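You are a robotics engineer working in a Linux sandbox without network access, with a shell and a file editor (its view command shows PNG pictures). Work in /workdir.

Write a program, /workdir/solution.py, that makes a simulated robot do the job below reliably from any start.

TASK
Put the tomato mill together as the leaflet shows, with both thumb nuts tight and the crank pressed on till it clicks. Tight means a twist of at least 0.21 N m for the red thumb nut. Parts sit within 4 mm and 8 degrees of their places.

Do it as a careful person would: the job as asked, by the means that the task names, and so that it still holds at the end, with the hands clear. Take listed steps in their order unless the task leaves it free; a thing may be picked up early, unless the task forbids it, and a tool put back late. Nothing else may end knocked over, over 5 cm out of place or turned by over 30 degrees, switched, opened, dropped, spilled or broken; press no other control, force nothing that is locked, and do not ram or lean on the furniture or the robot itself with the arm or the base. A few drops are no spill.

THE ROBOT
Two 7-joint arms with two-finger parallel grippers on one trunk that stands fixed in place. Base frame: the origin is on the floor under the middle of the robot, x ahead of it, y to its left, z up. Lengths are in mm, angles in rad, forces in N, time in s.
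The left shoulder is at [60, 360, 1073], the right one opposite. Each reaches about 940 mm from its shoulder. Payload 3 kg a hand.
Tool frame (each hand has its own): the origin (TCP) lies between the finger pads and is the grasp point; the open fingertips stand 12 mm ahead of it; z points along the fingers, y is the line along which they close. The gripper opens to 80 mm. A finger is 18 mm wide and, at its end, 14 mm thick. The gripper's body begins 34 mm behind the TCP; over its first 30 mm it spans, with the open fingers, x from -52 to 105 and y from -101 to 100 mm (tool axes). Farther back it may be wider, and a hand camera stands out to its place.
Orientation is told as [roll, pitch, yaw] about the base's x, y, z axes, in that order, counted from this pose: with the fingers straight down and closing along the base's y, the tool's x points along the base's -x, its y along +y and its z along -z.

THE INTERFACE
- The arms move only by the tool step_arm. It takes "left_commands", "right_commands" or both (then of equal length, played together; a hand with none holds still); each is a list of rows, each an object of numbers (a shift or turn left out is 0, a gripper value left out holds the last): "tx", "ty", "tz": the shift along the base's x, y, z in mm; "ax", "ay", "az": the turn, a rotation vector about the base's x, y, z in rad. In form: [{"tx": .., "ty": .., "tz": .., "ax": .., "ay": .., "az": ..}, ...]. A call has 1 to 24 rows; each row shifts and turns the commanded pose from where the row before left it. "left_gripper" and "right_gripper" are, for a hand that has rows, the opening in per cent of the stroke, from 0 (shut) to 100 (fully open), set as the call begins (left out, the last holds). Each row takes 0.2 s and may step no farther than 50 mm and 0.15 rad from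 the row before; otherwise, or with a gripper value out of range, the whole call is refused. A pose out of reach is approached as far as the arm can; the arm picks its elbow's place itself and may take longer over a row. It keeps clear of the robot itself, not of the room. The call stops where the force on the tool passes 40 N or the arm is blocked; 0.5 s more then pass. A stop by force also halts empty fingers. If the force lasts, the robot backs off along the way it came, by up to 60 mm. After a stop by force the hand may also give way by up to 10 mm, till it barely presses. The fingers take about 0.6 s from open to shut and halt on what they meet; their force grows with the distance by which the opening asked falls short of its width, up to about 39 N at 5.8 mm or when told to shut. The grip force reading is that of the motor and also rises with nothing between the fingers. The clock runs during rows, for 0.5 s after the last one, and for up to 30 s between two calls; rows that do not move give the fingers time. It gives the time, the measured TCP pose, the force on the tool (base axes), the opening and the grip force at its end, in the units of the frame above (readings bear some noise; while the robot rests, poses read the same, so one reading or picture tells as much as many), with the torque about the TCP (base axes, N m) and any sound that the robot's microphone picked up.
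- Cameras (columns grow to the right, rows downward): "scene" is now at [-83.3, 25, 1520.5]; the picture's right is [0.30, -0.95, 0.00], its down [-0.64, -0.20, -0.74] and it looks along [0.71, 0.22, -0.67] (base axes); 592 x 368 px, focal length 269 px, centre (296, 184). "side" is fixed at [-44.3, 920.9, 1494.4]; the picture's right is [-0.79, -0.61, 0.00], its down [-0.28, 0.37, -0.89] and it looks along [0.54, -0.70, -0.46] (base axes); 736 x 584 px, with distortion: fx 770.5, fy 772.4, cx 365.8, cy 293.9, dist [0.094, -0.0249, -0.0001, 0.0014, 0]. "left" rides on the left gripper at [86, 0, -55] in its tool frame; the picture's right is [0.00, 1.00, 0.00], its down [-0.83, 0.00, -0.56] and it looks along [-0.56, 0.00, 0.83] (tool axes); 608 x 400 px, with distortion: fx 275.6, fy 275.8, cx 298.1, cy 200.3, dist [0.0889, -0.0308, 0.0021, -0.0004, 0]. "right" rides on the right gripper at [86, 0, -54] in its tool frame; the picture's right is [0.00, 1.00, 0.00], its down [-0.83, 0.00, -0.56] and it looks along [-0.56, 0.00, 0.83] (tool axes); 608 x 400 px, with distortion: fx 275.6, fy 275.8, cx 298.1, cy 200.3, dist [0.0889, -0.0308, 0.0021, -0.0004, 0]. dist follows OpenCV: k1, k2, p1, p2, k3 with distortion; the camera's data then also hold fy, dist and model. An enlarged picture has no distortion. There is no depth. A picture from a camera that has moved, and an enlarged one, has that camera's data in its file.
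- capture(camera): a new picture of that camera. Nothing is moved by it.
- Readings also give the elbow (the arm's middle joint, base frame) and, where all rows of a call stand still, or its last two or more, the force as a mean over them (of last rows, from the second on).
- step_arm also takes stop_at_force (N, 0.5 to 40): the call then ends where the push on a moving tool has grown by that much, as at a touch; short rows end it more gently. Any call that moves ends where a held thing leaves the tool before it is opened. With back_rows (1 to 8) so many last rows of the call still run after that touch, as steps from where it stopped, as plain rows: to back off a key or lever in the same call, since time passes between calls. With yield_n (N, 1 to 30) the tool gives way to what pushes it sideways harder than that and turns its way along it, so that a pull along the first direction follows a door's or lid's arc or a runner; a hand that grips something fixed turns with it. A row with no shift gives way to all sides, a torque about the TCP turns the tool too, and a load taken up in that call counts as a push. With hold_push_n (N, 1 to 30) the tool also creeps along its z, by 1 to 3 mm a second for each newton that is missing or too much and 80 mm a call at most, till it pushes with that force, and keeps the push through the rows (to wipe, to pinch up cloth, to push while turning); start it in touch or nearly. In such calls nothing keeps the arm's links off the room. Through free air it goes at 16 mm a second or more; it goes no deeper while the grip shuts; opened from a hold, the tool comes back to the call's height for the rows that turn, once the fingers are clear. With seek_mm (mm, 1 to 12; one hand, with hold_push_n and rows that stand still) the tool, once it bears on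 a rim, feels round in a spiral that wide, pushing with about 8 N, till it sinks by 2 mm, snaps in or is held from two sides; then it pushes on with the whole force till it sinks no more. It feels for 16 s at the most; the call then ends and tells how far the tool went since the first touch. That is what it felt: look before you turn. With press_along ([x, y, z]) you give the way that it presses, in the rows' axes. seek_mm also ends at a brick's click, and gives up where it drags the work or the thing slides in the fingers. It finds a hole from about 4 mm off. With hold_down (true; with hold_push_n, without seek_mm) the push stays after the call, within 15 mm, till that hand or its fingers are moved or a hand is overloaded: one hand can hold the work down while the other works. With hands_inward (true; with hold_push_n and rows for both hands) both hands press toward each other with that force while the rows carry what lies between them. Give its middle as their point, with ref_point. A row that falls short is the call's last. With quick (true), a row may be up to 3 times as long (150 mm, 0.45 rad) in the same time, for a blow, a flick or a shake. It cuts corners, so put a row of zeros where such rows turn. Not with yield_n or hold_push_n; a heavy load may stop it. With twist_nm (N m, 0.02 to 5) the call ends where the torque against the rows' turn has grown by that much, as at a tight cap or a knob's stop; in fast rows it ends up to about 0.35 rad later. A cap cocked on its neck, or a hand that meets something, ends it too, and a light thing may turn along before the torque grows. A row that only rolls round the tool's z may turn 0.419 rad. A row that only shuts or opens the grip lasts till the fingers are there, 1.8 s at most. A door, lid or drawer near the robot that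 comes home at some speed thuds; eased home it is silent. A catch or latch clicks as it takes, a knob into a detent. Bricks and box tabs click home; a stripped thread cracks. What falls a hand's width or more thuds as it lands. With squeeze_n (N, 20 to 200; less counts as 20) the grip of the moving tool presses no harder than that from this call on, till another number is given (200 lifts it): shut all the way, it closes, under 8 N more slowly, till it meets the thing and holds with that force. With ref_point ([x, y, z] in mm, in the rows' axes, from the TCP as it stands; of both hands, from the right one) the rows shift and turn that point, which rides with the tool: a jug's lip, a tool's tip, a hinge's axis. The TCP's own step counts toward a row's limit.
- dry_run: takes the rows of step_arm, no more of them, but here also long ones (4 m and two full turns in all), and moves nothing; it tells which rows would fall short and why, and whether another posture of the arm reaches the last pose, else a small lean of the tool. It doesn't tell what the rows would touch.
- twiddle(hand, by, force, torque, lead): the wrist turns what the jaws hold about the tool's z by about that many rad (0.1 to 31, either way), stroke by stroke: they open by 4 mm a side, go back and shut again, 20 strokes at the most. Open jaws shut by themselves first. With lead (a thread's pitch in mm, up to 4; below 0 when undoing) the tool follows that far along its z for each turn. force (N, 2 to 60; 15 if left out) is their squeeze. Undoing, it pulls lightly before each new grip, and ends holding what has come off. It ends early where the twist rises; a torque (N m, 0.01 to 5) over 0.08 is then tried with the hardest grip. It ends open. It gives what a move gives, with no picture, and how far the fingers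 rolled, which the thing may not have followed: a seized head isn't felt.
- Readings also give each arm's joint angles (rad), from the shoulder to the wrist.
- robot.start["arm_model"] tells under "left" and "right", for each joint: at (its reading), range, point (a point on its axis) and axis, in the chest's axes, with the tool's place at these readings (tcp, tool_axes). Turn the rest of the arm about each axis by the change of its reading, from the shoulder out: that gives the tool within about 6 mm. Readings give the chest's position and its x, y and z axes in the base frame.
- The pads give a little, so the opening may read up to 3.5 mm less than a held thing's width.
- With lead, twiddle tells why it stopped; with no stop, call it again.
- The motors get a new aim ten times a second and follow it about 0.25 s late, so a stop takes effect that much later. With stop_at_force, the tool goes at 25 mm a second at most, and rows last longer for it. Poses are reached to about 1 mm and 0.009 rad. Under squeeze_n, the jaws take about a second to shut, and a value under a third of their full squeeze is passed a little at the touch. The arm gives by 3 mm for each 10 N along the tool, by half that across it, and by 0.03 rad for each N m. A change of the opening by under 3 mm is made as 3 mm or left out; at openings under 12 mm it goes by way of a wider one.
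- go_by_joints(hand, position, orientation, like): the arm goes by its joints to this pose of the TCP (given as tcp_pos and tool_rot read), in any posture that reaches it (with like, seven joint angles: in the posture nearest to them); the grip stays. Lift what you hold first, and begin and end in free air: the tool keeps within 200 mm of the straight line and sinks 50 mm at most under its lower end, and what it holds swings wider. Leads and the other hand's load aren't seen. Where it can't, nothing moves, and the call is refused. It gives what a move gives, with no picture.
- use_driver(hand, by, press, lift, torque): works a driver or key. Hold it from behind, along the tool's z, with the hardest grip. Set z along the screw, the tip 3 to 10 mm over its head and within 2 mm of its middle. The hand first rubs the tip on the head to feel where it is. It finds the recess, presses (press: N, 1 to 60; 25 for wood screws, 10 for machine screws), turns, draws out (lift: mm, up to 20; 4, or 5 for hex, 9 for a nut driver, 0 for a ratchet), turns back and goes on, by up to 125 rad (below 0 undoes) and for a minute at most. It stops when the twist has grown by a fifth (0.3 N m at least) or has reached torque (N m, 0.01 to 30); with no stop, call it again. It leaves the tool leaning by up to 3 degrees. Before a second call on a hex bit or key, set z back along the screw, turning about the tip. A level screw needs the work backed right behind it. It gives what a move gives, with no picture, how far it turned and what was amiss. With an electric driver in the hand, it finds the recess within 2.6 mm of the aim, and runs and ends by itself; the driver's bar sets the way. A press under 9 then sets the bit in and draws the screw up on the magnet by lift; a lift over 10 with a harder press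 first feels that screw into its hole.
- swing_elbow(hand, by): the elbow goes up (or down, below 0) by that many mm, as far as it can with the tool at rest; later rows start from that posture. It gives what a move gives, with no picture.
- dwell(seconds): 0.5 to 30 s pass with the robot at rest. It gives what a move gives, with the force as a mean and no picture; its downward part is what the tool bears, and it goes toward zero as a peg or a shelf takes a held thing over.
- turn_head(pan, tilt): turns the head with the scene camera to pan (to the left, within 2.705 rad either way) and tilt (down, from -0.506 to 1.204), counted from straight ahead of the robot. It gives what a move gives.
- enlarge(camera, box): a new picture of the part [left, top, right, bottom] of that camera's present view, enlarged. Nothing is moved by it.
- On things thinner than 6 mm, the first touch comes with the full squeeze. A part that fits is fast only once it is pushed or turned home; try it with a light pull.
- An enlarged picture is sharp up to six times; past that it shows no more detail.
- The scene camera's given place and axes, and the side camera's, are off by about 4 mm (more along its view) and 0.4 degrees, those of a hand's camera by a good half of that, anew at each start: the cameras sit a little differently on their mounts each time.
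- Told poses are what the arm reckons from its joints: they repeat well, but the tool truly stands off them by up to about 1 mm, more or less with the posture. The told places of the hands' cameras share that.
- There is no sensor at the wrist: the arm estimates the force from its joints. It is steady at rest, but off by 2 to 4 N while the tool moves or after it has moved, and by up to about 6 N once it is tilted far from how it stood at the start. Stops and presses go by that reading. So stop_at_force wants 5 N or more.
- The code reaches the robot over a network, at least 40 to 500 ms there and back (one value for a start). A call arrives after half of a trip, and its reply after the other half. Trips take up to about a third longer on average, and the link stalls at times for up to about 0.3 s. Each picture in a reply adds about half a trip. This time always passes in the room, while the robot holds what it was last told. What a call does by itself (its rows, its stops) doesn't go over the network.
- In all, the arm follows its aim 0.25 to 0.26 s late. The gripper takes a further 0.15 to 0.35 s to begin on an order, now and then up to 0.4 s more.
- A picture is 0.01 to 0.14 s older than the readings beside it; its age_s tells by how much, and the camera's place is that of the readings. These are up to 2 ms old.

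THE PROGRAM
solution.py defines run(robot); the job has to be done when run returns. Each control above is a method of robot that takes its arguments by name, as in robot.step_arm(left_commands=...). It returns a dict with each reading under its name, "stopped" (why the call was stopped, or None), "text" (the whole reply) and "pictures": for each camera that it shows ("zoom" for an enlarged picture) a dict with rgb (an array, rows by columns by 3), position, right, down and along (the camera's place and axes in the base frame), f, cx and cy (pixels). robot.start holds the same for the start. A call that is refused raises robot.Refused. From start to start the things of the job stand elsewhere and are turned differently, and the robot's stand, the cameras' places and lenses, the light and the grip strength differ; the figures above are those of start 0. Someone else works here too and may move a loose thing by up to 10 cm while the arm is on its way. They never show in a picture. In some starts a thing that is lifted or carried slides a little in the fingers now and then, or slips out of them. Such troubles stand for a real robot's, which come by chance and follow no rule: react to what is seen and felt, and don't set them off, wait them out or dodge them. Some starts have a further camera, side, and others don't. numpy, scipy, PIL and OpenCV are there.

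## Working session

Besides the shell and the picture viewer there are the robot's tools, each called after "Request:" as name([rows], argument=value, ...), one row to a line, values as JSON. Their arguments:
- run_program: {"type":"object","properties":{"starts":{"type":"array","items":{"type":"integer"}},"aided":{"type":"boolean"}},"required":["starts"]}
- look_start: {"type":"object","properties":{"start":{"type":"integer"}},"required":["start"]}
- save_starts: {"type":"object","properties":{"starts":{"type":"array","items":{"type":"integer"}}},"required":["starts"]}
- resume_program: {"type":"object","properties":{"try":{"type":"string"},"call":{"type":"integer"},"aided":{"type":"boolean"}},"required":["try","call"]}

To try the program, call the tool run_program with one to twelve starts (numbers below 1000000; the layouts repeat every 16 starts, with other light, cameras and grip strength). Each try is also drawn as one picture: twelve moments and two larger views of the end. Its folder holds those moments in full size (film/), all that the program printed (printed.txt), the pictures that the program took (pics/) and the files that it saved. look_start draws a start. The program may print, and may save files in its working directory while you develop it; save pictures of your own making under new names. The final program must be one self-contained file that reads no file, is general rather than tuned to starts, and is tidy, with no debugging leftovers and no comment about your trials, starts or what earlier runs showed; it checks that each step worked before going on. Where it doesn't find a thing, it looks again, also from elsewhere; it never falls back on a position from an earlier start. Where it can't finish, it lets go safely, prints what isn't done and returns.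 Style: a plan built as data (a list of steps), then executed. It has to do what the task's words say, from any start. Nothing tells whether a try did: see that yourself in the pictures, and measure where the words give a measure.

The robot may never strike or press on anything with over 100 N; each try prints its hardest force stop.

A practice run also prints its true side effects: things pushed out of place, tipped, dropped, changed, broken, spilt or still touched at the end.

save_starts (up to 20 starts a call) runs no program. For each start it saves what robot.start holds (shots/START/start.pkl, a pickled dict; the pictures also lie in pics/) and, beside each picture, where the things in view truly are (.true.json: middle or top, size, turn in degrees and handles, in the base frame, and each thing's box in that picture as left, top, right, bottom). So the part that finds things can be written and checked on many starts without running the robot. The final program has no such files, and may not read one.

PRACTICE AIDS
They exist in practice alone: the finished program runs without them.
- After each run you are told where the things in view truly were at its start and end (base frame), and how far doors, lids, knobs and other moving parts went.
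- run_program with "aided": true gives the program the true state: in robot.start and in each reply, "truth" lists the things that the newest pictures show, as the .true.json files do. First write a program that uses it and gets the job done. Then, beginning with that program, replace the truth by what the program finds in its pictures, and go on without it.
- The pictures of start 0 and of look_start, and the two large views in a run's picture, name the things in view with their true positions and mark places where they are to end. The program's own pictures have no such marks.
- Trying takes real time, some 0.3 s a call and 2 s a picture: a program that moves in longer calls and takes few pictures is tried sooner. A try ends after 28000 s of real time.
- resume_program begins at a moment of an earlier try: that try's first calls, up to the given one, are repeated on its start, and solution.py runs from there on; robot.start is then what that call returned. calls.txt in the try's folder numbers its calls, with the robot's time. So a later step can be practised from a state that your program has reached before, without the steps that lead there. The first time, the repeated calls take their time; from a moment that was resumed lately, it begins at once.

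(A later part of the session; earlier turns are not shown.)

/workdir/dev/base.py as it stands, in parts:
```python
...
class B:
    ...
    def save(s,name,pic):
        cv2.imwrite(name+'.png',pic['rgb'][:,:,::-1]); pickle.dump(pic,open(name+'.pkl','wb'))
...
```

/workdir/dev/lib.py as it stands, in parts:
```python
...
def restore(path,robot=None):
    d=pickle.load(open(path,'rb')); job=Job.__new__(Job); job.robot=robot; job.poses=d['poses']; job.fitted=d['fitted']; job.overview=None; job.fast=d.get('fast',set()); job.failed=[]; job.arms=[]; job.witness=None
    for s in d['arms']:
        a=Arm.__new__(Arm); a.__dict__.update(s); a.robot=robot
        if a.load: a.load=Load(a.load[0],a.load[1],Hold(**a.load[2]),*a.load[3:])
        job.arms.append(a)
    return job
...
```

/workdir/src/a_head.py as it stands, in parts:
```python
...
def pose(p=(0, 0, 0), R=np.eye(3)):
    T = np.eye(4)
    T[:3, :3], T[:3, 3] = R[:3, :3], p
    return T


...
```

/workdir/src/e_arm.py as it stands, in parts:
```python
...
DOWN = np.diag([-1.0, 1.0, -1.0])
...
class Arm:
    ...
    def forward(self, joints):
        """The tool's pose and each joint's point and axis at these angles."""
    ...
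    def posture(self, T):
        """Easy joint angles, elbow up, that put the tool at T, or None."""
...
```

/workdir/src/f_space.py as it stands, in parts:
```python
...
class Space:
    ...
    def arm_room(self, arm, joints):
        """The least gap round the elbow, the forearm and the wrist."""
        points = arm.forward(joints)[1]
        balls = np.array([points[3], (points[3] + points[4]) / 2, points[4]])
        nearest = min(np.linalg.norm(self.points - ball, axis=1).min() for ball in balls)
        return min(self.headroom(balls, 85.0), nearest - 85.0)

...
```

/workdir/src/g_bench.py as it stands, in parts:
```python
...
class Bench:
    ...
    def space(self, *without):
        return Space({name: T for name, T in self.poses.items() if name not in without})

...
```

```bash
cd /workdir && cat src/e_arm.py && cat dev/x_log.py && ls runs/ | tail -20
```

```text
# ---------------------------------------------------------------- arms

DOWN = np.diag([-1.0, 1.0, -1.0])
PICTURE = np.array([608, 400])
TOUCH = 6.0
ROW_KEYS = ('tx', 'ty', 'tz', 'ax', 'ay', 'az')


class Setback(Exception):
    """Something did not go as meant; the step may be tried again."""


def heading(yaw, pitch=0.0):
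    """The tool's axes: fingers down, leaning by pitch about their closing line, turned by yaw."""
    return turn(Z * yaw) @ turn(Y * pitch) @ DOWN


@dataclass
class Load:
    """What a hand holds: its name, its pose in the tool's frame, and the stretch of it between the pads."""
    name: str
    pose: np.ndarray
    hold: 'Hold'
    up: np.ndarray = None  # the direction in the tool's frame that pointed up where it lay


class Arm:
    """One arm with its gripper and hand camera."""

    def __init__(self, robot, name):
        self.robot, self.name = robot, name
        self.side = 1 if name == 'left' else -1
        self.model = {k: np.array(v, float) for k, v in robot.start['arm_model'][name].items()}
        self.chest = pose(robot.start['chest position'], np.array(robot.start['chest axes'], float).T)
        self.shoulder = apply(self.chest, self.model['point'][0])
        self.rest = pose(self.shoulder + (260, 0, 120), heading(-0.4 * self.side))
        self.note(robot.start)
        self.aim, self.load = self.tool, None
        self.lens = robot.start['pictures'][name]
        self.mount = inverse(self.tool) @ told_camera(self.lens)

    def note(self, reply):
        def get(key):
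            return np.array(reply[f'{self.name}_{key}'], float)

        self.tool = pose(get('tcp_pos'), Rotation.from_euler('xyz', get('tool_rot')).as_matrix() @ DOWN)
        self.joints, self.gap = get('joint angles'), float(get('finger_gap'))
        self.reply = reply
        return reply

    def forward(self, joints):
        """The tool's pose and each joint's point and axis at these angles."""
        R, p, points, axes = self.chest[:3, :3], self.chest[:3, 3], [], []
        for point, axis, by in zip(self.model['point'], self.model['axis'], joints - self.model['at']):
            points.append(R @ point + p)
            axes.append(R @ axis)
            R = R @ turn(axis * by)
            p = points[-1] - R @ point
        return pose(R @ self.model['tcp'] + p, R @ self.model['tool_axes'].T), np.array(points), np.array(axes)

    def posture(self, T):
        """Easy joint angles, elbow up, that put the tool at T, or None."""
        wrist = apply(T, (0, 0, -207))
        if np.linalg.norm(wrist - self.shoulder) > 803:
            return None
        low, high = self.model['range'].T + np.array([[0.1], [-0.1]])
        low[3], high[3] = 0.62, high[3] + 0.07
        middle, free = (low[6] + high[6]) / 2, np.array([1, 1, 0.15, 1, 1, 1, 1.0])
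        q, worst = np.array([0, 0.3, 0, 2.0, 0, 0.9, 0]), math.inf
        for count in range(30):
            now, points, axes = self.forward(q)
            miss = np.concatenate([(T[:3, 3] - now[:3, 3]) / 400, rotvec(T[:3, :3] @ now[:3, :3].T)])
            before, worst = worst, np.abs(miss).max()
            if worst < 0.002:
                return q if low[6] <= q[6] <= high[6] and abs(q[2]) < 0.7 else None
            if count > 8 and worst > 0.97 * before:
                break
            jac = np.vstack([np.cross(axes, now[:3, 3] - points).T / 400, axes.T])
            step = free * (jac.T @ np.linalg.solve(jac * free @ jac.T + 0.002 * np.eye(6), miss))
            q = q + step * min(1.0, 0.6 / np.abs(step).max())
            q[:6] = q[:6].clip(low[:6], high[:6])
            q[6] = (q[6] - middle + math.pi) % (2 * math.pi) + middle - math.pi
        return None

    def strain(self, joints):
        """How near the joints are to their ends, or the arm to its full stretch."""
        low, high = self.model['range'].T
        slack = np.r_[joints - low, high - joints, joints[3] - 0.5]
        return float(np.square((1 - slack / 0.7).clip(0)).sum())

    def azimuth(self, point):
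        return math.atan2(point[1] - self.shoulder[1], point[0] - self.shoulder[0])

    def play(self, rows, **options):
        """One step_arm call; gives why it stopped, if it did."""
        reply = self.note(self.robot.step_arm(**{f'{self.name}_commands': rows}, **options))
        for row in rows:
            step = np.array([row.get(k, 0.0) for k in ROW_KEYS])
            self.aim = nudged(self.aim, step, self.aim[:3, 3])
        if reply['stopped'] or 'hold_push_n' in options or not self.is_at(self.aim, 4.0):
            self.aim = self.tool
        return reply['stopped']

    def is_at(self, T, within):
        off = inverse(self.tool) @ T
        return np.linalg.norm(off[:3, 3]) < within and np.linalg.norm(rotvec(off)) < within / 100

    def follow(self, corners, pace=40.0, **options):
        """Go through these poses in straight lines, at most pace mm a row; gives why it stopped, if it did."""
        steps, at = [], self.aim
        for T in corners:
            step = np.r_[T[:3, 3] - at[:3, 3], rotvec(T[:3, :3] @ at[:3, :3].T)]
            count = math.ceil(max(np.linalg.norm(step[:3]) / pace, np.linalg.norm(step[3:]) / 0.14))
            if np.abs(step).max() > 1e-6:
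                steps, at = steps + [step / count] * count, T
        rows = [dict(zip(ROW_KEYS, map(float, step))) for step in steps]
        for k in range(0, len(rows), 24):
            stopped = self.play(rows[k:k + 24], **options)
            if stopped:
                return stopped
        return None

    def swing_to(self, T, joints):
        """Go to pose T by the joints, into that posture; gives why it stopped, if it did."""
        angles = Rotation.from_matrix(T[:3, :3] @ DOWN).as_euler('xyz')
        reply = self.note(self.robot.go_by_joints(hand=self.name, position=T[:3, 3].tolist(),
                                                  orientation=angles.tolist(), like=joints.tolist()))
        self.aim = T if self.is_at(T, 4.0) else self.tool
        return reply['stopped']

    def advance(self, shift, pace):
        """Shift the tool gently, and stop at a touch; gives why it stopped, if it did."""
        return self.follow([shifted(self.aim, shift)], pace, stop_at_force=TOUCH)

    def home_in(self, T, point=(0, 0, 0)):
        """Take out the arm's small errors, so that this point of the tool comes to where T puts it."""
        for _ in range(4):
            miss = np.r_[apply(T, point) - apply(self.tool, point), rotvec(T[:3, :3] @ self.tool[:3, :3].T)]
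            if np.linalg.norm(miss[:3]) < 0.35 and np.linalg.norm(miss[3:]) < 0.004:
                return
            self.follow([nudged(self.aim, 0.8 * miss, apply(self.aim, point))])

    def jaws(self, gap, **options):
        share = float(np.clip(100 * gap / STROKE, 0, 100))
        self.play([{}] * 5, **{f'{self.name}_gripper': share}, **options)

    def twiddle(self, **options):
        reply = self.note(self.robot.twiddle(hand=self.name, **options))
        self.aim = self.tool
        return reply

    def roll(self, by):
        """Roll about the tool's z and rest; gives the twist against a clockwise roll."""
        self.play([dict(zip(ROW_KEYS[3:], (by * self.tool[:3, 2]).tolist())), {}, {}, {}])
        return -self.tool[:3, 2] @ self.reply[f'{self.name}_wrist_torque']

    def proof_twist(self, twist):
        """Grip what lies between the open jaws and turn it by small steps, up to that twist; gives the twist felt."""
        gap, felt = self.gap, []
        self.roll(-0.4)
        idle = np.mean([self.roll(0.035) for _ in range(6)])
        self.jaws(0)
        while len(felt) < 4 or len(felt) < 16 and np.mean(felt[-4:]) < twist:
            felt.append(self.roll(0.035) - idle)
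        self.jaws(gap)
        return np.mean(felt[-4:])

    def holds(self):
        return self.load is not None and -4.5 < self.gap - self.load.hold.width < 3.0

    def check_load(self):
        if self.load and not self.holds():
            name, self.load = self.load.name, None
            raise Setback(f'the {name} has slipped out')

    def viewpoint(self, point, azimuth, slant, distance):
        """The tool's pose from which the camera sees a point along that azimuth, slant rad off the plumb line."""
        R = heading(azimuth, float(np.clip(0.5 - slant, 0, 0.3)))
        sight = turn(Z * azimuth) @ (math.sin(slant), 0, -math.cos(slant))
        return pose(point - distance * sight - R @ self.mount[:3, 3], R)

    def pixel(self, point):
        """Where a point lies in the camera's whole picture, and how deep."""
        local = apply(inverse(self.tool @ self.mount), point)
        depth = max(local[2], 30.0)
        return local[:2] / depth * self.lens['f'] + (self.lens['cx'], self.lens['cy']), depth

    def sees(self, point):
        return np.all(np.abs(self.pixel(point)[0] - PICTURE / 2) < PICTURE / 2 - 10)

    def zoom(self, point, radius):
        """An enlarged view of the ball of that radius round a point, once the arm has settled."""
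        self.note(self.robot.dwell(seconds=0.5))
        middle, depth = self.pixel(point)
        height = np.clip(2 * radius * self.lens['f'] / depth, PICTURE[1] / 6, PICTURE[1])
        size = np.floor(PICTURE * height / PICTURE[1])
        corner = np.rint(np.clip(middle - size / 2, 0, PICTURE - size))
        box = [int(b) for b in (*corner, *(corner + size))]
        picture = self.robot.enlarge(camera=self.name, box=box)['pictures']['zoom']
        hand = [(Mesh(*finger_solids(self.gap)), self.tool)]
        if self.load:
            hand.append((MESHES[kind_of(self.load.name)], self.tool @ self.load.pose))
        return View(picture, self.tool, self.mount, hand)

    def sight_fingers(self):
        """Find how the camera sits on the hand from views of the open fingers; gives those views."""
        views = [self.zoom(apply(self.tool, (2, side * 50, -3)), 21) for side in (-1, 1)]
        for view in views:
            view.hidden_by = []
        fingers, tool = Mesh(*finger_solids(STROKE)), views[0].tool
        T = tool
        for doubt in (3.0, 0.7):
            T, sure = fit(fingers, T, views, [doubt] * 3, (0.003, 0.001, 0.003), tool, (0, 0, 0), 800)
        if sure > 0.4:
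            self.mount = inverse(T) @ tool @ self.mount
        return views if sure > 0.4 else []




# ---- development logging
import pickle,time,os,sys,traceback
np.set_printoptions(precision=2,suppress=True,linewidth=200)
CALLS=[0]; SAVE=[True]; JOB=[None]; NP=[0]
def show(n,T):
    k=kind_of(n); return f"{n} {T[:3,3].round(1)} tilt {math.degrees(angle_between(T[:3,2],Z)):.1f} yaw {math.degrees(math.atan2(T[1,0],T[0,0])):.1f}"
def desc(T): return f"{T[:3,3].round(0)} lean {math.degrees(angle_between(T[:3,2],-Z)):.0f}{'u' if T[2,0]>0.05 else 'd' if T[2,0]<-0.05 else ''} yaw {math.degrees(math.atan2(-T[1,0],-T[0,0])):.0f}"
def say(*a):
    with open('log.txt','a') as f: print(f'[{CALLS[0]}]',*a,file=f)
def overlay(tag,views,mesh,T):
    if not SAVE[0]: return
    ims=[]
    for v in views[:6]:
        im=v.rgb.copy()
        try:
            for p in np.rint(v.outline(mesh,T,700)[1]).astype(int): im[p[1],p[0]]=(0,255,0)
        except Exception: pass
        ims.append(cv2.resize(im,(608,400))[::-1,::-1,::-1])
    if ims:
        while len(ims)>3 and len(ims)%3: ims.append(ims[0]*0)
        im=np.hstack(ims) if len(ims)<=3 else np.vstack([np.hstack(ims[:3]),np.hstack(ims[3:])])
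        cv2.imwrite(f'o{CALLS[0]:04d}_{NP[0]}_{tag}.jpg',im); NP[0]+=1
class Proxy:
    def __init__(s,r): s._r=r; s.start=r.start; s.Refused=r.Refused
    def __getattr__(s,k):
        f=getattr(s._r,k)
        def g(**kw):
            CALLS[0]+=1; r=f(**kw)
            if k=='dwell':
                with open('dw.txt','a') as fl: print(CALLS[0],{h:(r[h+'_tcp_pos'],r[h+'_tool_rot'],r[h+'_finger_gap']) for h in('left','right')},file=fl)
            elif k not in('enlarge','capture'):
                h=kw.get('hand') or ('left' if 'left_commands' in kw else 'right'); rows=kw.get(h+'_commands',[])
                with open('all.txt','a') as fl: print(CALLS[0],k,h,len(rows),np.round([sum(x.get(c,0) for x in rows) for c in ROW_KEYS[:3]],1),{a:b for a,b in kw.items() if a in('stop_at_force','left_gripper','right_gripper')},r[h+'_tcp_pos'],r[h+'_tool_rot'],'F',r[h+'_force'],'gap',r[h+'_finger_gap'],'elbow',r[h+'_elbow'],r['stopped'] and r['stopped'][:100],r.get('heard',''),file=fl)
            if k=='twiddle' or 'hold_push_n' in kw or 'twist_nm' in kw or (k=='step_arm' and r['stopped']) or 'heard' in r:
                h=kw.get('hand') or ('left' if 'left_commands' in kw else 'right')
                extra={a:(b.split('): ')[-1][:90] if isinstance(b,str) else b) for a,b in r.items() if not a.startswith(('left','right','chest','head','stopped in')) and a not in('text','pictures','truth','time')}
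                say('   *',k,[a for a in kw if a in('hold_push_n','seek_mm','stop_at_force')],h,r[h+'_tcp_pos'],'F',r[h+'_force'],'M',r[h+'_wrist_torque'],'gap',r[h+'_finger_gap'],extra)
            return r
        return g
_id=identify
def identify(kind,guess,views,trust):
    T,s=_id(kind,guess,views,trust); say('  id',f'{s:.2f}',show(kind,T))
    if s<0.5: overlay('id_'+kind,views,MESHES[kind],T)
    return T,s
_fit=fit
def fit(mesh,T,views,*a,**k):
    T2,s=_fit(mesh,T,views,*a,**k); who=sys._getframe(1).f_code.co_qualname
    if who.startswith(('Job.','sighted_top')):
        who=who.split('.')[1] if '.' in who else 'mark'; p=np.asarray(k.get('about',a[3] if len(a)>3 else mesh.middle)); d=apply(T2,p)-apply(T,p); r=np.degrees(rotvec(T2[:3,:3]@T[:3,:3].T))
        if who=='sight_load': R=views[0].tool[:3,:3]; d,r=d@R,r@R
        say('  ',who,f'{s:.2f} n{len(views)} d',d,'r',r); overlay(who,views,mesh,T2)
    return T2,s
_st=sighted_top
def sighted_top(mark,T,views):
    p=_st(mark,T,views); say('   TOP',mark.owner,p,'d',p-apply(T,mark.top)); return p
_fc=fit_camera
def fit_camera(m,T,v,f):
    m2,T2=_fc(m,T,v,f); d=m2@inverse(m); say('  cal',len(v),d[:3,3],np.degrees(rotvec(d)),show('bowl',T2)); return m2,T2
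_cm=choose_move
def choose_move(b,st,failed):
    name=st.name; t=time.process_time(); m=_cm(b,st,failed); T=m.leave@m.load.pose
    say(f"MOVE {name} {m.arm.name} c{m.cost:.1f} ask {math.degrees(askew(m.load)):.0f} {desc(m.pick)} -> {'FIT' if m.fits else 'relay t%.0f'%math.degrees(angle_between(T[:3,2],Z))} {desc(m.leave)} {time.process_time()-t:.1f}s"); return m
def checkpoint(job,tag):
    pickle.dump(dict(fast=job.fast,poses=job.poses,fitted=job.fitted,arms=[{k:v for k,v in a.__dict__.items() if k not in('robot','reply','load')}|{'load':a.load and (a.load.name,a.load.pose,a.load.hold.__dict__,a.load.up)} for a in job.arms],calls=CALLS[0]),open(f'cp_{CALLS[0]}_{tag}.pkl','wb'))
def restore(robot,path):
    d=pickle.load(open(path,'rb')); job=Job.__new__(Job); job.robot=robot; job.poses=d['poses']; job.fitted=d['fitted']; job.overview=None; job.fast=d.get('fast',set()); job.failed=[]; job.arms=[]; job.witness=None; CALLS[0]=d['calls']
    for s in d['arms']:
        a=Arm.__new__(Arm); a.__dict__.update(s); a.robot=robot
        if a.load: a.load=Load(a.load[0],a.load[1],Hold(**a.load[2]),*a.load[3:])
        job.arms.append(a); a.reply=robot.start
    job.witness=job.arms[0]
    return job
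_do=Job.attempt
def attempt(self,step):
    say('STEP',step.name); checkpoint(self,step.name.replace(' ','_'))
    try: _do(self,step)
    except Exception as e: say('SETBACK',repr(e)); raise
    if step.name in self.fitted: say('FITTED',show(step.name,self.offset(step)))
Job.attempt=attempt
_lg=Job.release
def release(self,arm):
    if arm.load: say('   release',show(arm.load.name,inverse(self.poses['bowl'])@arm.tool@arm.load.pose),'F',arm.reply[arm.name+'_force'],'gap',arm.gap)
    return _lg(self,arm)
Job.release=release
_run=run
def run(robot):
    try: _run(Proxy(robot))
    except Exception: traceback.print_exc(file=sys.stdout)
    import resource; print('end cpu',round(time.process_time()),'MB',resource.getrusage(resource.RUSAGE_SELF).ru_maxrss//1000)
def snap(arm,tag,point=None,radius=25):
    v=arm.zoom(apply(arm.tool,(0,0,8)) if point is None else point,radius); cv2.imwrite(f'o{CALLS[0]:04d}_{tag}.jpg',cv2.resize(v.rgb,(608,400))[::-1,::-1,::-1]); return v
_roll=Arm.roll; _pt=Arm.proof_twist; ROLLS=[]
def roll(self,by):
    r=_roll(self,by); ROLLS.append(round(float(r),2)); return r
def proof_twist(self,t):
    ROLLS.clear(); r=_pt(self,t); say('   proof',round(r,3),ROLLS[1:7],ROLLS[7:]); return r
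Arm.roll=roll; Arm.proof_twist=proof_twist
030_start23
031_start19
032_start19
033_start24
033_start25
033_start26
033_start28
033_start29
033_start30
033_start31
033_start43
034_start26
035_start100
035_start101
035_start102
035_start103
035_start105
035_start108
035_start109
035_start111
```

```bash
cd /workdir && grep -n "" runs/035_start102/log.txt | cut -c1-220 | sed -n 1,140p | tail -90; ls runs/035_start102 runs/035_start102/film | head -80
```

```text
51:[313]   id 0.71 spring [696.  235.4 754.4] tilt 0.0 yaw 6.6
52:[313] MOVE spring left c0.4 ask 5 [696. 235. 791.] lean 5d yaw -45 -> FIT [580. -20. 894.] lean 5d yaw -141 1.0s
53:[320]   id 0.75 bowl [580.2 -19.7 754.9] tilt 0.1 yaw -89.9
54:[329]    mark 0.84 n1 d [-0.32  0.08 -0.07] r [ 0.07 -0.06 -0.  ]
55:[329]    mark 0.79 n1 d [ 0.3  -0.68  0.15] r [ 0.03 -0.06 -0.  ]
56:[329]    mark 0.83 n1 d [-0.02 -0.25 -0.33] r [ 0.1   0.06 -0.  ]
57:[329]    TOP rotor [580.18 -20.86 921.17] d [-0.08 -0.27 -0.42]
58:[335]    confirm 0.71 n1 d [ 0.46 -0.05  0.23] r [ 0.28 -0.02  0.25]
59:[343]    * step_arm [] left [696.7, 235.3, 1003.6] F [2.0, -0.5, -1.4] M [0.31, 0.09, -0.09] gap 0.0 {'stopped': 'the held thing left the tool; the commanded pose is now the measured one', 'heard': 'thud'}
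60:[343] SETBACK Setback('the spring has slipped out')
61:[350]   id 0.75 bowl [580.  -19.6 754.8] tilt 0.1 yaw -89.9
62:[350] STEP spring
63:[400]   id 0.61 spring [738.2 237.4 747.7] tilt 89.4 yaw 6.6
64:[400] MOVE spring left c5.6 ask 50 [743. 210. 757.] lean 39u yaw -80 -> relay t15 [455. 185. 786.] lean 35d yaw -150 0.8s
65:[404]    confirm 0.55 n1 d [ 0.12 -0.16  0.11] r [-0.38 -0.19 -0.16]
66:[410]    * step_arm ['stop_at_force'] left [748.5, 200.3, 772.8] F [-2.0, 1.3, 0.3] M [0.08, -0.21, -0.1] gap 33.1 {'stopped': 'the arm was blocked (forearm on something outside); the commanded pose is now the measure
67:[412] SETBACK Setback('the fingers did not get the spring')
68:[420]   id 0.74 bowl [580.  -19.7 754.6] tilt 0.1 yaw -89.9
69:[420] STEP spring
70:[427]   id 0.57 spring [738.2 237.  747.3] tilt 89.4 yaw 4.6
71:[427] MOVE spring left c6.6 ask 45 [741. 220. 756.] lean 44u yaw -80 -> relay t15 [457. 186. 776.] lean 30d yaw -150 0.8s
72:[431]    confirm 0.52 n1 d [0.1 0.4 0.3] r [0.06 0.06 0.12]
73:[432]    * step_arm ['stop_at_force'] left [749.1, 196.4, 789.4] F [-2.5, 1.9, 1.0] M [-0.08, -0.26, -0.25] gap 25.4 {'stopped': 'the arm was blocked (forearm on something outside); the commanded pose is now the measu
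74:[434] SETBACK Setback('the fingers did not get the spring')
75:[442]   id 0.75 bowl [580.  -20.1 754.7] tilt 0.1 yaw -90.3
76:[442] STEP spring
77:[449]   id 0.60 spring [738.1 237.8 748.4] tilt 89.9 yaw 9.6
78:[449] MOVE spring left c7.1 ask 50 [743. 210. 757.] lean 40u yaw -80 -> relay t15 [455. 185. 786.] lean 35d yaw -150 0.9s
79:[453]    confirm 0.56 n1 d [ 0.1  -0.18 -0.08] r [-0.72 -0.11 -0.15]
80:[458]    * step_arm [] left [747.9, 196.8, 776.9] F [-2.3, 1.6, 0.6] M [-0.09, -0.24, -0.2] gap 33.1 {'stopped': 'the arm was blocked (forearm on something outside); the commanded pose is now the measured', 'the left 
81:[459]    * step_arm ['stop_at_force'] left [750.9, 205.2, 773.9] F [-2.8, 2.6, 1.1] M [-0.1, -0.36, -0.18] gap 33.1 {'stopped': 'the arm was blocked (forearm on something outside); the commanded pose is now the measur
82:[461] SETBACK Setback('the fingers did not get the spring')
83:[469]   id 0.77 bowl [579.8 -20.2 754.8] tilt 0.0 yaw -90.2
84:[469] STEP spring
85:[476]   id 0.59 spring [738.1 237.8 748.4] tilt 89.8 yaw 8.5
86:[476] MOVE spring left c7.1 ask 50 [743. 210. 757.] lean 40u yaw -80 -> relay t15 [455. 185. 786.] lean 35d yaw -150 0.8s
87:[480]    confirm 0.59 n1 d [ 0.07 -0.38  0.47] r [ 0.4   0.11 -0.17]
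88:[486]    * step_arm ['stop_at_force'] left [748.7, 199.1, 774.9] F [-3.1, 2.4, 0.4] M [-0.18, -0.3, -0.24] gap 33.3 {'stopped': 'the arm was blocked (forearm on something outside); the commanded pose is now the measur
89:[488] SETBACK Setback('the fingers did not get the spring')
90:[496]   id 0.76 bowl [579.9 -20.6 754.3] tilt 0.2 yaw -90.2
91:[496] STEP spring
92:[503]   id 0.58 spring [738.2 237.6 748.1] tilt 89.6 yaw 8.0
93:[503] MOVE spring left c7.0 ask 50 [743. 210. 757.] lean 40u yaw -80 -> relay t15 [455. 185. 786.] lean 35d yaw -150 0.8s
94:[507]    confirm 0.55 n1 d [-0.21 -0.03  0.07] r [-0.46 -0.16 -0.25]
95:[511]    * step_arm [] left [745.3, 198.1, 775.3] F [-1.7, 2.0, 0.1] M [-0.16, -0.27, -0.21] gap 32.6 {'stopped': 'the arm was blocked (forearm on something outside); the commanded pose is now the measured', 'the left
96:[513]    * step_arm ['stop_at_force'] left [748.8, 204.4, 772.4] F [-2.0, 2.5, 0.8] M [-0.12, -0.21, -0.29] gap 32.6 {'stopped': 'the arm was blocked (forearm on something outside); the commanded pose is now the measu
97:[515] SETBACK Setback('the fingers did not get the spring')
98:[523]   id 0.76 bowl [579.3 -20.5 754.4] tilt 0.1 yaw -90.2
99:[523] STEP spring
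100:[530]   id 0.57 spring [738.1 237.7 748.3] tilt 89.6 yaw 7.7
101:[530] MOVE spring left c7.1 ask 50 [743. 210. 758.] lean 40u yaw -80 -> relay t15 [455. 185. 786.] lean 35d yaw -150 0.8s
102:[534]    confirm 0.56 n1 d [ 0.21 -0.3   0.56] r [ 0.52  0.22 -0.25]
103:[540]    * step_arm ['stop_at_force'] left [746.9, 196.6, 774.2] F [-2.5, 2.7, 0.5] M [0.0, -0.34, -0.28] gap 33.5 {'stopped': 'the arm was blocked (forearm on something outside); the commanded pose is now the measur
104:[542] SETBACK Setback('the fingers did not get the spring')
105:[550]   id 0.77 bowl [578.5 -21.  754.4] tilt 0.2 yaw -90.0
106:[550] STEP spring
107:[557]   id 0.58 spring [738.3 237.2 747.5] tilt 89.2 yaw 7.4
108:[557] MOVE spring left c7.0 ask 50 [743. 210. 757.] lean 39u yaw -80 -> relay t15 [455. 185. 786.] lean 35d yaw -150 0.9s
109:[561]    confirm 0.56 n1 d [-0.25  0.33  0.19] r [-0.13 -0.2  -0.14]
110:[567]    * step_arm ['stop_at_force'] left [747.4, 204.9, 771.5] F [-1.9, 1.4, 1.2] M [-0.03, -0.18, -0.18] gap 33.1 {'stopped': 'the arm was blocked (forearm on something outside); the commanded pose is now the meas
111:[569] SETBACK Setback('the fingers did not get the spring')
112:[577]   id 0.76 bowl [578.  -20.7 754.4] tilt 0.2 yaw -89.9
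113:[577] STEP spring
114:[584]   id 0.56 spring [738.2 237.7 748.1] tilt 89.7 yaw 9.2
115:[584] MOVE spring left c7.1 ask 50 [743. 210. 757.] lean 40u yaw -80 -> relay t15 [455. 185. 786.] lean 35d yaw -150 0.8s
116:[588]    confirm 0.58 n1 d [-0.14 -0.3   0.57] r [ 0.5   0.07 -0.15]
117:[594]    * step_arm ['stop_at_force'] left [749.2, 203.1, 773.3] F [-2.8, 1.5, 1.8] M [-0.08, -0.37, -0.14] gap 33.3 {'stopped': 'the arm was blocked (forearm on something outside); the commanded pose is now the meas
118:[596] SETBACK Setback('the fingers did not get the spring')
119:[604]   id 0.74 bowl [577.6 -20.5 754.7] tilt 0.0 yaw -89.9
120:[604] STEP spring
121:[611]   id 0.58 spring [738.2 237.6 747.9] tilt 89.5 yaw 9.1
122:[611] MOVE spring left c7.1 ask 50 [743. 210. 757.] lean 40u yaw -80 -> relay t15 [455. 185. 786.] lean 35d yaw -150 0.8s
123:[615]    confirm 0.54 n1 d [-0.13 -0.11  0.13] r [-0.42  0.11 -0.25]
124:[621]    * step_arm ['stop_at_force'] left [748.5, 202.9, 772.4] F [-2.6, 1.3, 0.2] M [-0.1, -0.41, -0.48] gap 33.3 {'stopped': 'the arm was blocked (forearm on something outside); the commanded pose is now the measu
125:[623] SETBACK Setback('the fingers did not get the spring')
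126:[631]   id 0.76 bowl [577.5 -20.8 754.3] tilt 0.1 yaw -89.9
127:[631] STEP spring
128:[638]   id 0.59 spring [738.1 237.6 748.1] tilt 89.7 yaw 9.5
129:[638] MOVE spring left c7.1 ask 50 [743. 210. 757.] lean 40u yaw -80 -> relay t15 [455. 185. 786.] lean 35d yaw -150 0.8s
130:[642]    confirm 0.58 n1 d [ 0.12 -0.16  0.58] r [ 0.44  0.15 -0.31]
131:[648]    * step_arm ['stop_at_force'] left [747.3, 200.6, 773.1] F [-3.1, 1.6, 0.8] M [-0.06, -0.34, -0.33] gap 33.5 {'stopped': 'the arm was blocked (forearm on something outside); the commanded pose is now the meas
132:[650] SETBACK Setback('the fingers did not get the spring')
133:[658]   id 0.75 bowl [577.  -20.4 754.7] tilt 0.0 yaw -89.9
134:[658] STEP spring
135:[665]   id 0.60 spring [738.1 237.8 748.4] tilt 89.7 yaw 9.5
136:[665] MOVE spring left c7.1 ask 50 [743. 210. 758.] lean 40u yaw -80 -> relay t15 [455. 185. 786.] lean 35d yaw -150 0.8s
137:[669]    confirm 0.58 n1 d [ 0.02 -0.6   0.48] r [ 0.38  0.1  -0.14]
138:[675]    * step_arm ['stop_at_force'] left [748.2, 196.7, 776.1] F [-2.3, 1.9, 0.5] M [-0.12, -0.18, -0.24] gap 32.6 {'stopped': 'the arm was blocked (forearm on something outside); the commanded pose is now the meas
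139:[677] SETBACK Setback('the fingers did not get the spring')
140:[685]   id 0.76 bowl [577.2 -20.7 754.2] tilt 0.2 yaw -89.9
runs/035_start102:
all.txt
calls.txt
cp_183_disc.pkl
cp_226_disc.pkl
cp_239_rotor.pkl
cp_293_rotor.pkl
cp_306_spring.pkl
cp_350_spring.pkl
cp_420_spring.pkl
cp_442_spring.pkl
cp_469_spring.pkl
cp_496_spring.pkl
cp_523_spring.pkl
cp_550_spring.pkl
cp_577_spring.pkl
cp_604_spring.pkl
cp_631_spring.pkl
cp_658_spring.pkl
cp_685_spring.pkl
cp_712_spring.pkl
dw.txt
film
film.png
log.txt
o0153_0_id_rotor.jpg
o0183_1_id_disc.jpg
o0203_2_confirm.jpg
o0215_3_sight_load.jpg
o0215_4_sight_load.jpg
o0217_5_confirm.jpg
o0239_6_id_rotor.jpg
o0263_7_mark.jpg
o0263_8_mark.jpg
o0263_9_mark.jpg
o0269_10_confirm.jpg
o0282_11_sight_load.jpg
o0282_12_sight_load.jpg
o0284_13_confirm.jpg
o0306_14_id_spring.jpg
o0329_15_mark.jpg
o0329_16_mark.jpg
o0329_17_mark.jpg
o0335_18_confirm.jpg
o0404_19_confirm.jpg
o0431_20_confirm.jpg
o0453_21_confirm.jpg
o0480_22_confirm.jpg
o0507_23_confirm.jpg
o0534_24_confirm.jpg
o0561_25_confirm.jpg
o0588_26_confirm.jpg
o0615_27_confirm.jpg
o0642_28_confirm.jpg
o0669_29_confirm.jpg
o0696_30_confirm.jpg
o0723_31_confirm.jpg
pics
printed.txt
solution.py

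runs/035_start102/film:
00_0s.png
01_36s.png
02_72s.png
03_109s.png
04_167s.png
05_247s.png
06_348s.png
07_480s.png
08_662s.png
09_775s.png
10_906s.png
11_1028s.png
```

```bash
cd /workdir && awk '$1>=400 && $1<=434' runs/035_start102/all.txt | cut -c1-330; python3 - <<'E'
from PIL import Image
ims=[Image.open(f'/workdir/runs/035_start102/film/{n}') for n in ('07_480s.png','08_662s.png','09_775s.png','10_906s.png')]
print(ims[0].size)
w,h=ims[0].size
m=Image.new('RGB',(2*w,2*h))
for k,i in enumerate(ims): m.paste(i,((k%2)*w,(k//2)*h))
m.thumbnail((1500,1200)); m.save('/tmp/a.png')
E
```

```text
401 step_arm left 5 [0 0 0] {'left_gripper': 41.25} [730.9, 227.4, 872.1] [0.0, 0.003, -1.805] F [0.5, 0.0, -0.4] gap 33.1 elbow [314.0, 323.1, 1275.0] None 
402 go_by_joints left 0 [0 0 0] {} [748.5, 181.5, 792.3] [0.002, 0.686, -1.391] F [-2.1, 1.7, 0.1] gap 33.1 elbow [359.0, 236.0, 1116.1] None 
405 step_arm left 5 [ -2.4  14.2 -17.7] {'stop_at_force': 6.0} [745.9, 195.6, 774.9] [0.002, 0.686, -1.391] F [-2.0, 1.7, 0.3] gap 33.1 elbow [361.1, 242.0, 1117.9] None 
406 step_arm left 1 [-0.2  0.3 -0.6] {} [745.9, 195.6, 774.8] [0.002, 0.686, -1.391] F [-2.0, 1.7, 0.3] gap 33.1 elbow [361.1, 242.0, 1117.9] None 
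407 step_arm left 1 [-0.2  0.3 -0.6] {} [746.0, 196.7, 775.1] [0.002, 0.688, -1.394] F [-3.4, 3.7, 0.4] gap 33.1 elbow [360.9, 242.1, 1119.0] None 
408 step_arm left 1 [-0.3 -0.6 -0.8] {} [746.1, 196.6, 775.3] [0.005, 0.688, -1.393] F [-3.3, 3.4, 0.8] gap 33.1 elbow [361.0, 241.9, 1118.0] None 
409 step_arm left 1 [-0.3 -0.5 -1. ] {} [745.7, 196.7, 774.9] [0.0, 0.688, -1.393] F [-3.0, 3.2, 0.8] gap 33.1 elbow [361.0, 241.9, 1118.0] None 
410 step_arm left 8 [ -2.4  13.8 -17. ] {'stop_at_force': 6.0} [748.5, 200.3, 772.8] [0.014, 0.675, -1.382] F [-2.0, 1.3, 0.3] gap 33.1 elbow [362.0, 243.9, 1119.9] stopped in row 7 (left hand): the arm was blocked (forearm on something outside); the commanded pose 
411 step_arm left 5 [0 0 0] {'left_gripper': 41.25} [748.7, 200.2, 773.1] [0.014, 0.675, -1.382] F [-2.0, 1.3, 0.4] gap 33.1 elbow [362.0, 243.9, 1119.9] None 
412 step_arm left 3 [ -0.3 -18.7  19.1] {} [748.5, 181.9, 792.3] [-0.004, 0.684, -1.394] F [-3.2, 2.1, 1.1] gap 33.1 elbow [359.0, 235.9, 1115.0] None 
413 step_arm left 5 [  0.    0.  185.1] {} [748.8, 182.2, 977.3] [0.0, 0.683, -1.396] F [-2.9, 2.1, 0.1] gap 33.1 elbow [337.1, 240.1, 1198.0] None 
414 go_by_joints left 0 [0 0 0] {} [500.4, 18.1, 1046.8] [0.005, 0.0, -0.658] F [0.8, 1.0, 0.2] gap 33.1 elbow [139.0, 300.0, 1384.2] None 
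415 step_arm left 5 [0 0 0] {'left_gripper': 100.0} [500.5, 17.8, 1046.7] [0.002, 0.0, -0.658] F [0.5, 0.8, -0.3] gap 79.9 elbow [139.0, 300.0, 1384.2] None 
418 go_by_joints left 0 [0 0 0] {} [590.2, 30.0, 1046.8] [0.002, 0.0, -2.264] F [-0.1, 0.7, -0.4] gap 79.9 elbow [200.0, 286.0, 1359.2] None 
421 go_by_joints left 0 [0 0 0] {} [741.7, 227.1, 976.7] [0.0, -0.005, -1.801] F [0.5, -0.6, -0.8] gap 79.9 elbow [290.1, 325.9, 1301.9] None 
422 step_arm left 3 [   0.    0. -117.] {} [741.6, 226.3, 860.5] [0.004, -0.002, -1.801] F [0.6, 0.1, 0.2] gap 79.9 elbow [323.1, 321.8, 1263.1] None 
425 go_by_joints left 0 [0 0 0] {} [735.1, 220.8, 859.7] [-0.004, 0.002, -0.199] F [1.1, 0.0, 0.2] gap 79.9 elbow [318.0, 309.0, 1266.0] None 
428 step_arm left 5 [0 0 0] {'left_gripper': 31.25} [735.2, 220.7, 859.9] [-0.004, 0.002, -0.201] F [1.1, 0.1, 0.3] gap 25.4 elbow [318.0, 309.0, 1266.0] None 
429 go_by_joints left 0 [0 0 0] {} [748.3, 189.4, 792.0] [0.002, 0.773, -1.391] F [-2.6, 1.8, 0.9] gap 25.4 elbow [358.1, 228.1, 1095.1] None 
432 step_arm left 5 [ -2.7  16.2 -16.1] {'stop_at_force': 6.0} [749.1, 196.4, 789.4] [0.017, 0.765, -1.377] F [-2.5, 1.9, 1.0] gap 25.4 elbow [359.1, 232.1, 1102.9] stopped in row 5 (left hand): the arm was blocked (forearm on something outside); the commanded pose 
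433 step_arm left 5 [0 0 0] {'left_gripper': 31.25} [749.1, 196.3, 789.4] [0.017, 0.765, -1.377] F [-2.5, 1.9, 1.0] gap 25.4 elbow [359.1, 232.1, 1102.9] None 
434 step_arm left 1 [-2.3 -6.7 -0.5] {} [748.9, 191.8, 791.8] [0.012, 0.773, -1.382] F [-2.0, 2.0, 0.4] gap 25.4 elbow [358.0, 228.9, 1097.0] None 
(640, 400)
```

View /tmp/a.png

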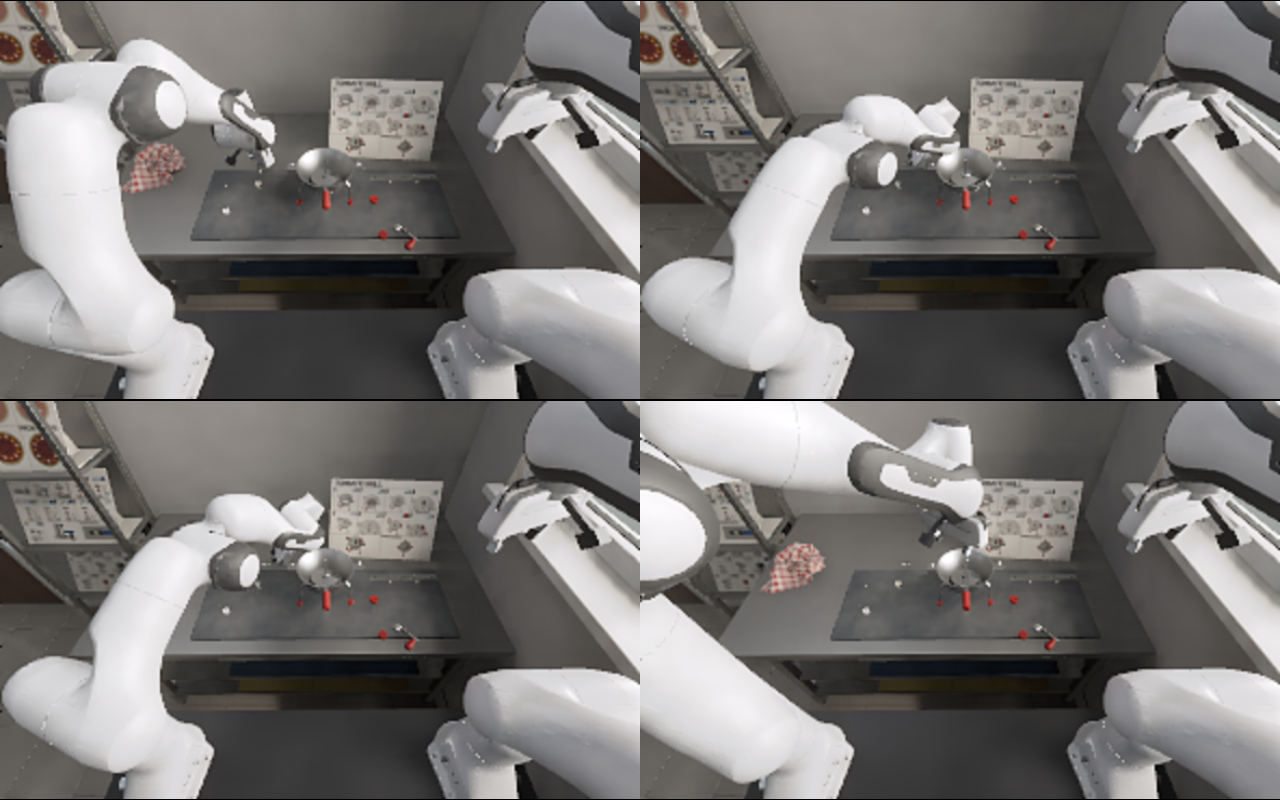

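```bash
cd /workdir && cat dev/lib.py | head -60; cat > /tmp/t.py <<'E'
import sys; sys.path.insert(0,'/workdir/dev')
from lib import *
job=restore('/workdir/runs/035_start102/cp_420_spring.pkl')
arm=job.arms[0]
print(arm.model['point'].round(0), arm.model['axis'].round(2), arm.model['at'])
sp=job.space('spring')
for p,rot in (([748.5,200.3,772.8],[0.014,0.675,-1.382]),([749.1,196.4,789.4],[0.017,0.765,-1.377]),([748.3,189.4,792.0],[0.002,0.773,-1.391]),([745.9,195.6,774.9],[0.002,0.686,-1.391])):
    T=pose(p,Rotation.from_euler('xyz',rot).as_matrix()@DOWN)
    q=arm.posture(T); _,pts,ax=arm.forward(q)
    print(q.round(2)); print(pts[3:].round(0), ax[3:].round(2))
    print('arm_room',sp.arm_room(arm,q))
    for s in (-1,1):
        for off in (60,80):
            c=pts[5]+s*off*ax[5]; 
            ds=[np.linalg.norm(sp.points-(c-t*ax[4]),axis=1) for t in (0,50,100,150,200)]
            print(s,off,[round(float(d.min())) for d in ds], sp.points[ds[0].argmin()].round(0))
E
timeout 200 python3 -u /tmp/t.py
```

```text
import glob,pickle,time,sys,os,json
import numpy as np
np.set_printoptions(precision=2,suppress=True,linewidth=200)
for _f in sorted(glob.glob('/workdir/src/*.py')):
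    exec(compile(open(_f).read(),_f,'exec'),globals())
def load(p): return pickle.load(open(p+'.pkl','rb'))
def draw(view,things,count=1200,col=(0,255,0),rot=True,scale=1):
    im=view.rgb.copy()
    if scale!=1: im=cv2.resize(im,None,fx=scale,fy=scale,interpolation=cv2.INTER_CUBIC)
    for m,T in things:
        _,px,_,w=view.outline(m,T,count)
        for p,ww in zip(px,w):
            q=np.rint((p+0.5)*scale-0.5).astype(int)
            im[q[1],q[0]]=col if ww==1 else (0,200,255)
    return im[::-1,::-1].copy() if rot else im
def sheet(ims,cols=3,path='/tmp/a.png',labels=None):
    h=max(i.shape[0] for i in ims); w=max(i.shape[1] for i in ims)
    W=np.zeros((h*((len(ims)+cols-1)//cols),w*cols,3),np.uint8)
    for k,i in enumerate(ims):
        i=np.ascontiguousarray(i)
        if labels: cv2.putText(i,str(labels[k]),(3,14),0,0.45,(255,255,0),1,cv2.LINE_AA)
        W[h*(k//cols):h*(k//cols)+i.shape[0],w*(k%cols):w*(k%cols)+i.shape[1]]=i
    cv2.imwrite(path,W[:,:,::-1])
def tri(obs):
    """obs: (view,(u,v) in the 180-degree turned picture)"""
    A=np.zeros((3,3));b=np.zeros(3);rs=[]
    for v,p in obs:
        p=v.size-1-np.array(p,float)
        r=unit(v.camera[:3,:3]@np.r_[(p-v.centre)/v.focal,1]); M=np.eye(3)-np.outer(r,r); A+=M;b+=M@v.eye;rs.append((M,v.eye))
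    P=np.linalg.solve(A,b); return P,[round(float(np.linalg.norm(M@(P-e))),2) for M,e in rs]
def mkview(d):
    v=View.__new__(View); v.camera=d['camera']; v.focal=d['focal']; v.centre=d['centre']; v.rgb=d['rgb']; v.size=np.array(v.rgb.shape[1::-1]); v.maps={}
    v.hidden_by=[(Mesh(*finger_solids(80)),d['tool'])] if d.get('tool') is not None else []
    v.hand=v.masked=v.hidden_by; v.tool=d.get('tool')
    return v
def dataset(s):
    d=load(f'/workdir/data/{s}'); return {k:(mkview(v) if k!='truth' else v) for k,v in d.items()}
def tname(t): return t['name'].split()[-1]
def restore(path,robot=None):
    d=pickle.load(open(path,'rb')); job=Job.__new__(Job); job.robot=robot; job.poses=d['poses']; job.fitted=d['fitted']; job.overview=None; job.fast=d.get('fast',set()); job.failed=[]; job.arms=[]; job.witness=None
    for s in d['arms']:
        a=Arm.__new__(Arm); a.__dict__.update(s); a.robot=robot
        if a.load: a.load=Load(a.load[0],a.load[1],Hold(**a.load[2]),*a.load[3:])
        job.arms.append(a)
    return job
def desc(T): return f"{T[:3,3].round(0)} lean {math.degrees(angle_between(T[:3,2],-Z)):.0f}{'u' if T[2,0]>0.05 else 'd' if T[2,0]<-0.05 else ''} yaw {math.degrees(math.atan2(-T[1,0],-T[0,0])):.0f}"
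[[ 60. 360.   0.]
 [ 60. 360.   0.]
 [100. 355. 313.]
 [180. 335. 303.]
 [560. 242. 274.]
 [560. 242. 274.]
 [646. 221. 167.]] [[ 0.    0.   -1.  ]
 [ 0.13  0.99  0.  ]
 [-0.13  0.02 -0.99]
 [ 0.24  0.97 -0.01]
 [-0.93  0.23  0.28]
 [ 0.24  0.97  0.  ]
 [-0.   -0.    1.  ]] [ 0.13  0.13  0.11  1.73 -0.01  1.29  0.24]
[ 0.35  1.17  0.04  1.   -0.61  1.4  -0.77]
[[ 362.  245. 1121.]
 [ 699.  110.  973.]
 [ 699.  110.  973.]
 [ 758.  139.  851.]] [[ 0.36  0.93 -0.03]
 [-0.76  0.31  0.56]
 [ 0.6   0.66  0.45]
 [ 0.1  -0.62  0.78]]
arm_room 32.73712363942401
-1 60 [65, 56, 74, 97, 58] [648.  48. 887.]
-1 80 [51, 37, 59, 93, 51] [648.  48. 887.]
1 60 [175, 173, 183, 154, 137] [648.  48. 887.]
1 80 [195, 193, 194, 167, 152] [648.  48. 887.]
[ 0.39  1.22  0.03  0.88 -0.65  1.54 -0.79]
[[ 360.  235. 1103.]
 [ 703.   88.  981.]
 [ 703.   88.  981.]
 [ 761.  128.  862.]] [[ 0.39  0.92 -0.03]
 [-0.79  0.35  0.5 ]
 [ 0.6   0.63  0.5 ]
 [ 0.12 -0.68  0.72]]
arm_room 30.355371664123282
-1 60 [66, 56, 75, 81, 34] [654.  41. 887.]
-1 80 [54, 38, 60, 80, 31] [654.  41. 887.]
1 60 [172, 171, 160, 127, 106] [648.  48. 887.]
1 80 [191, 191, 170, 138, 120] [648.  48. 887.]
[ 0.4   1.25  0.03  0.83 -0.65  1.57 -0.81]
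[[ 359.  231. 1095.]
 [ 703.   79.  983.]
 [ 703.   79.  983.]
 [ 760.  121.  864.]] [[ 0.4   0.92 -0.03]
 [-0.8   0.36  0.48]
 [ 0.59  0.63  0.5 ]
 [ 0.12 -0.69  0.72]]
arm_room 28.629903407307125
-1 60 [66, 56, 75, 77, 28] [660.  34. 887.]
-1 80 [55, 39, 61, 77, 28] [660.  34. 887.]
1 60 [169, 169, 153, 117, 95] [654.  41. 887.]
1 80 [188, 188, 161, 128, 109] [654.  41. 887.]
[ 0.36  1.17  0.04  0.99 -0.61  1.43 -0.78]
[[ 361.  243. 1120.]
 [ 699.  104.  975.]
 [ 699.  104.  975.]
 [ 756.  134.  852.]] [[ 0.37  0.93 -0.03]
 [-0.77  0.32  0.56]
 [ 0.6   0.66  0.45]
 [ 0.11 -0.62  0.77]]
arm_room 30.210988957200755
-1 60 [64, 54, 71, 93, 51] [648.  48. 887.]
-1 80 [52, 35, 56, 91, 46] [648.  48. 887.]
1 60 [172, 170, 178, 147, 128] [648.  48. 887.]
1 80 [191, 190, 187, 159, 143] [648.  48. 887.]
```

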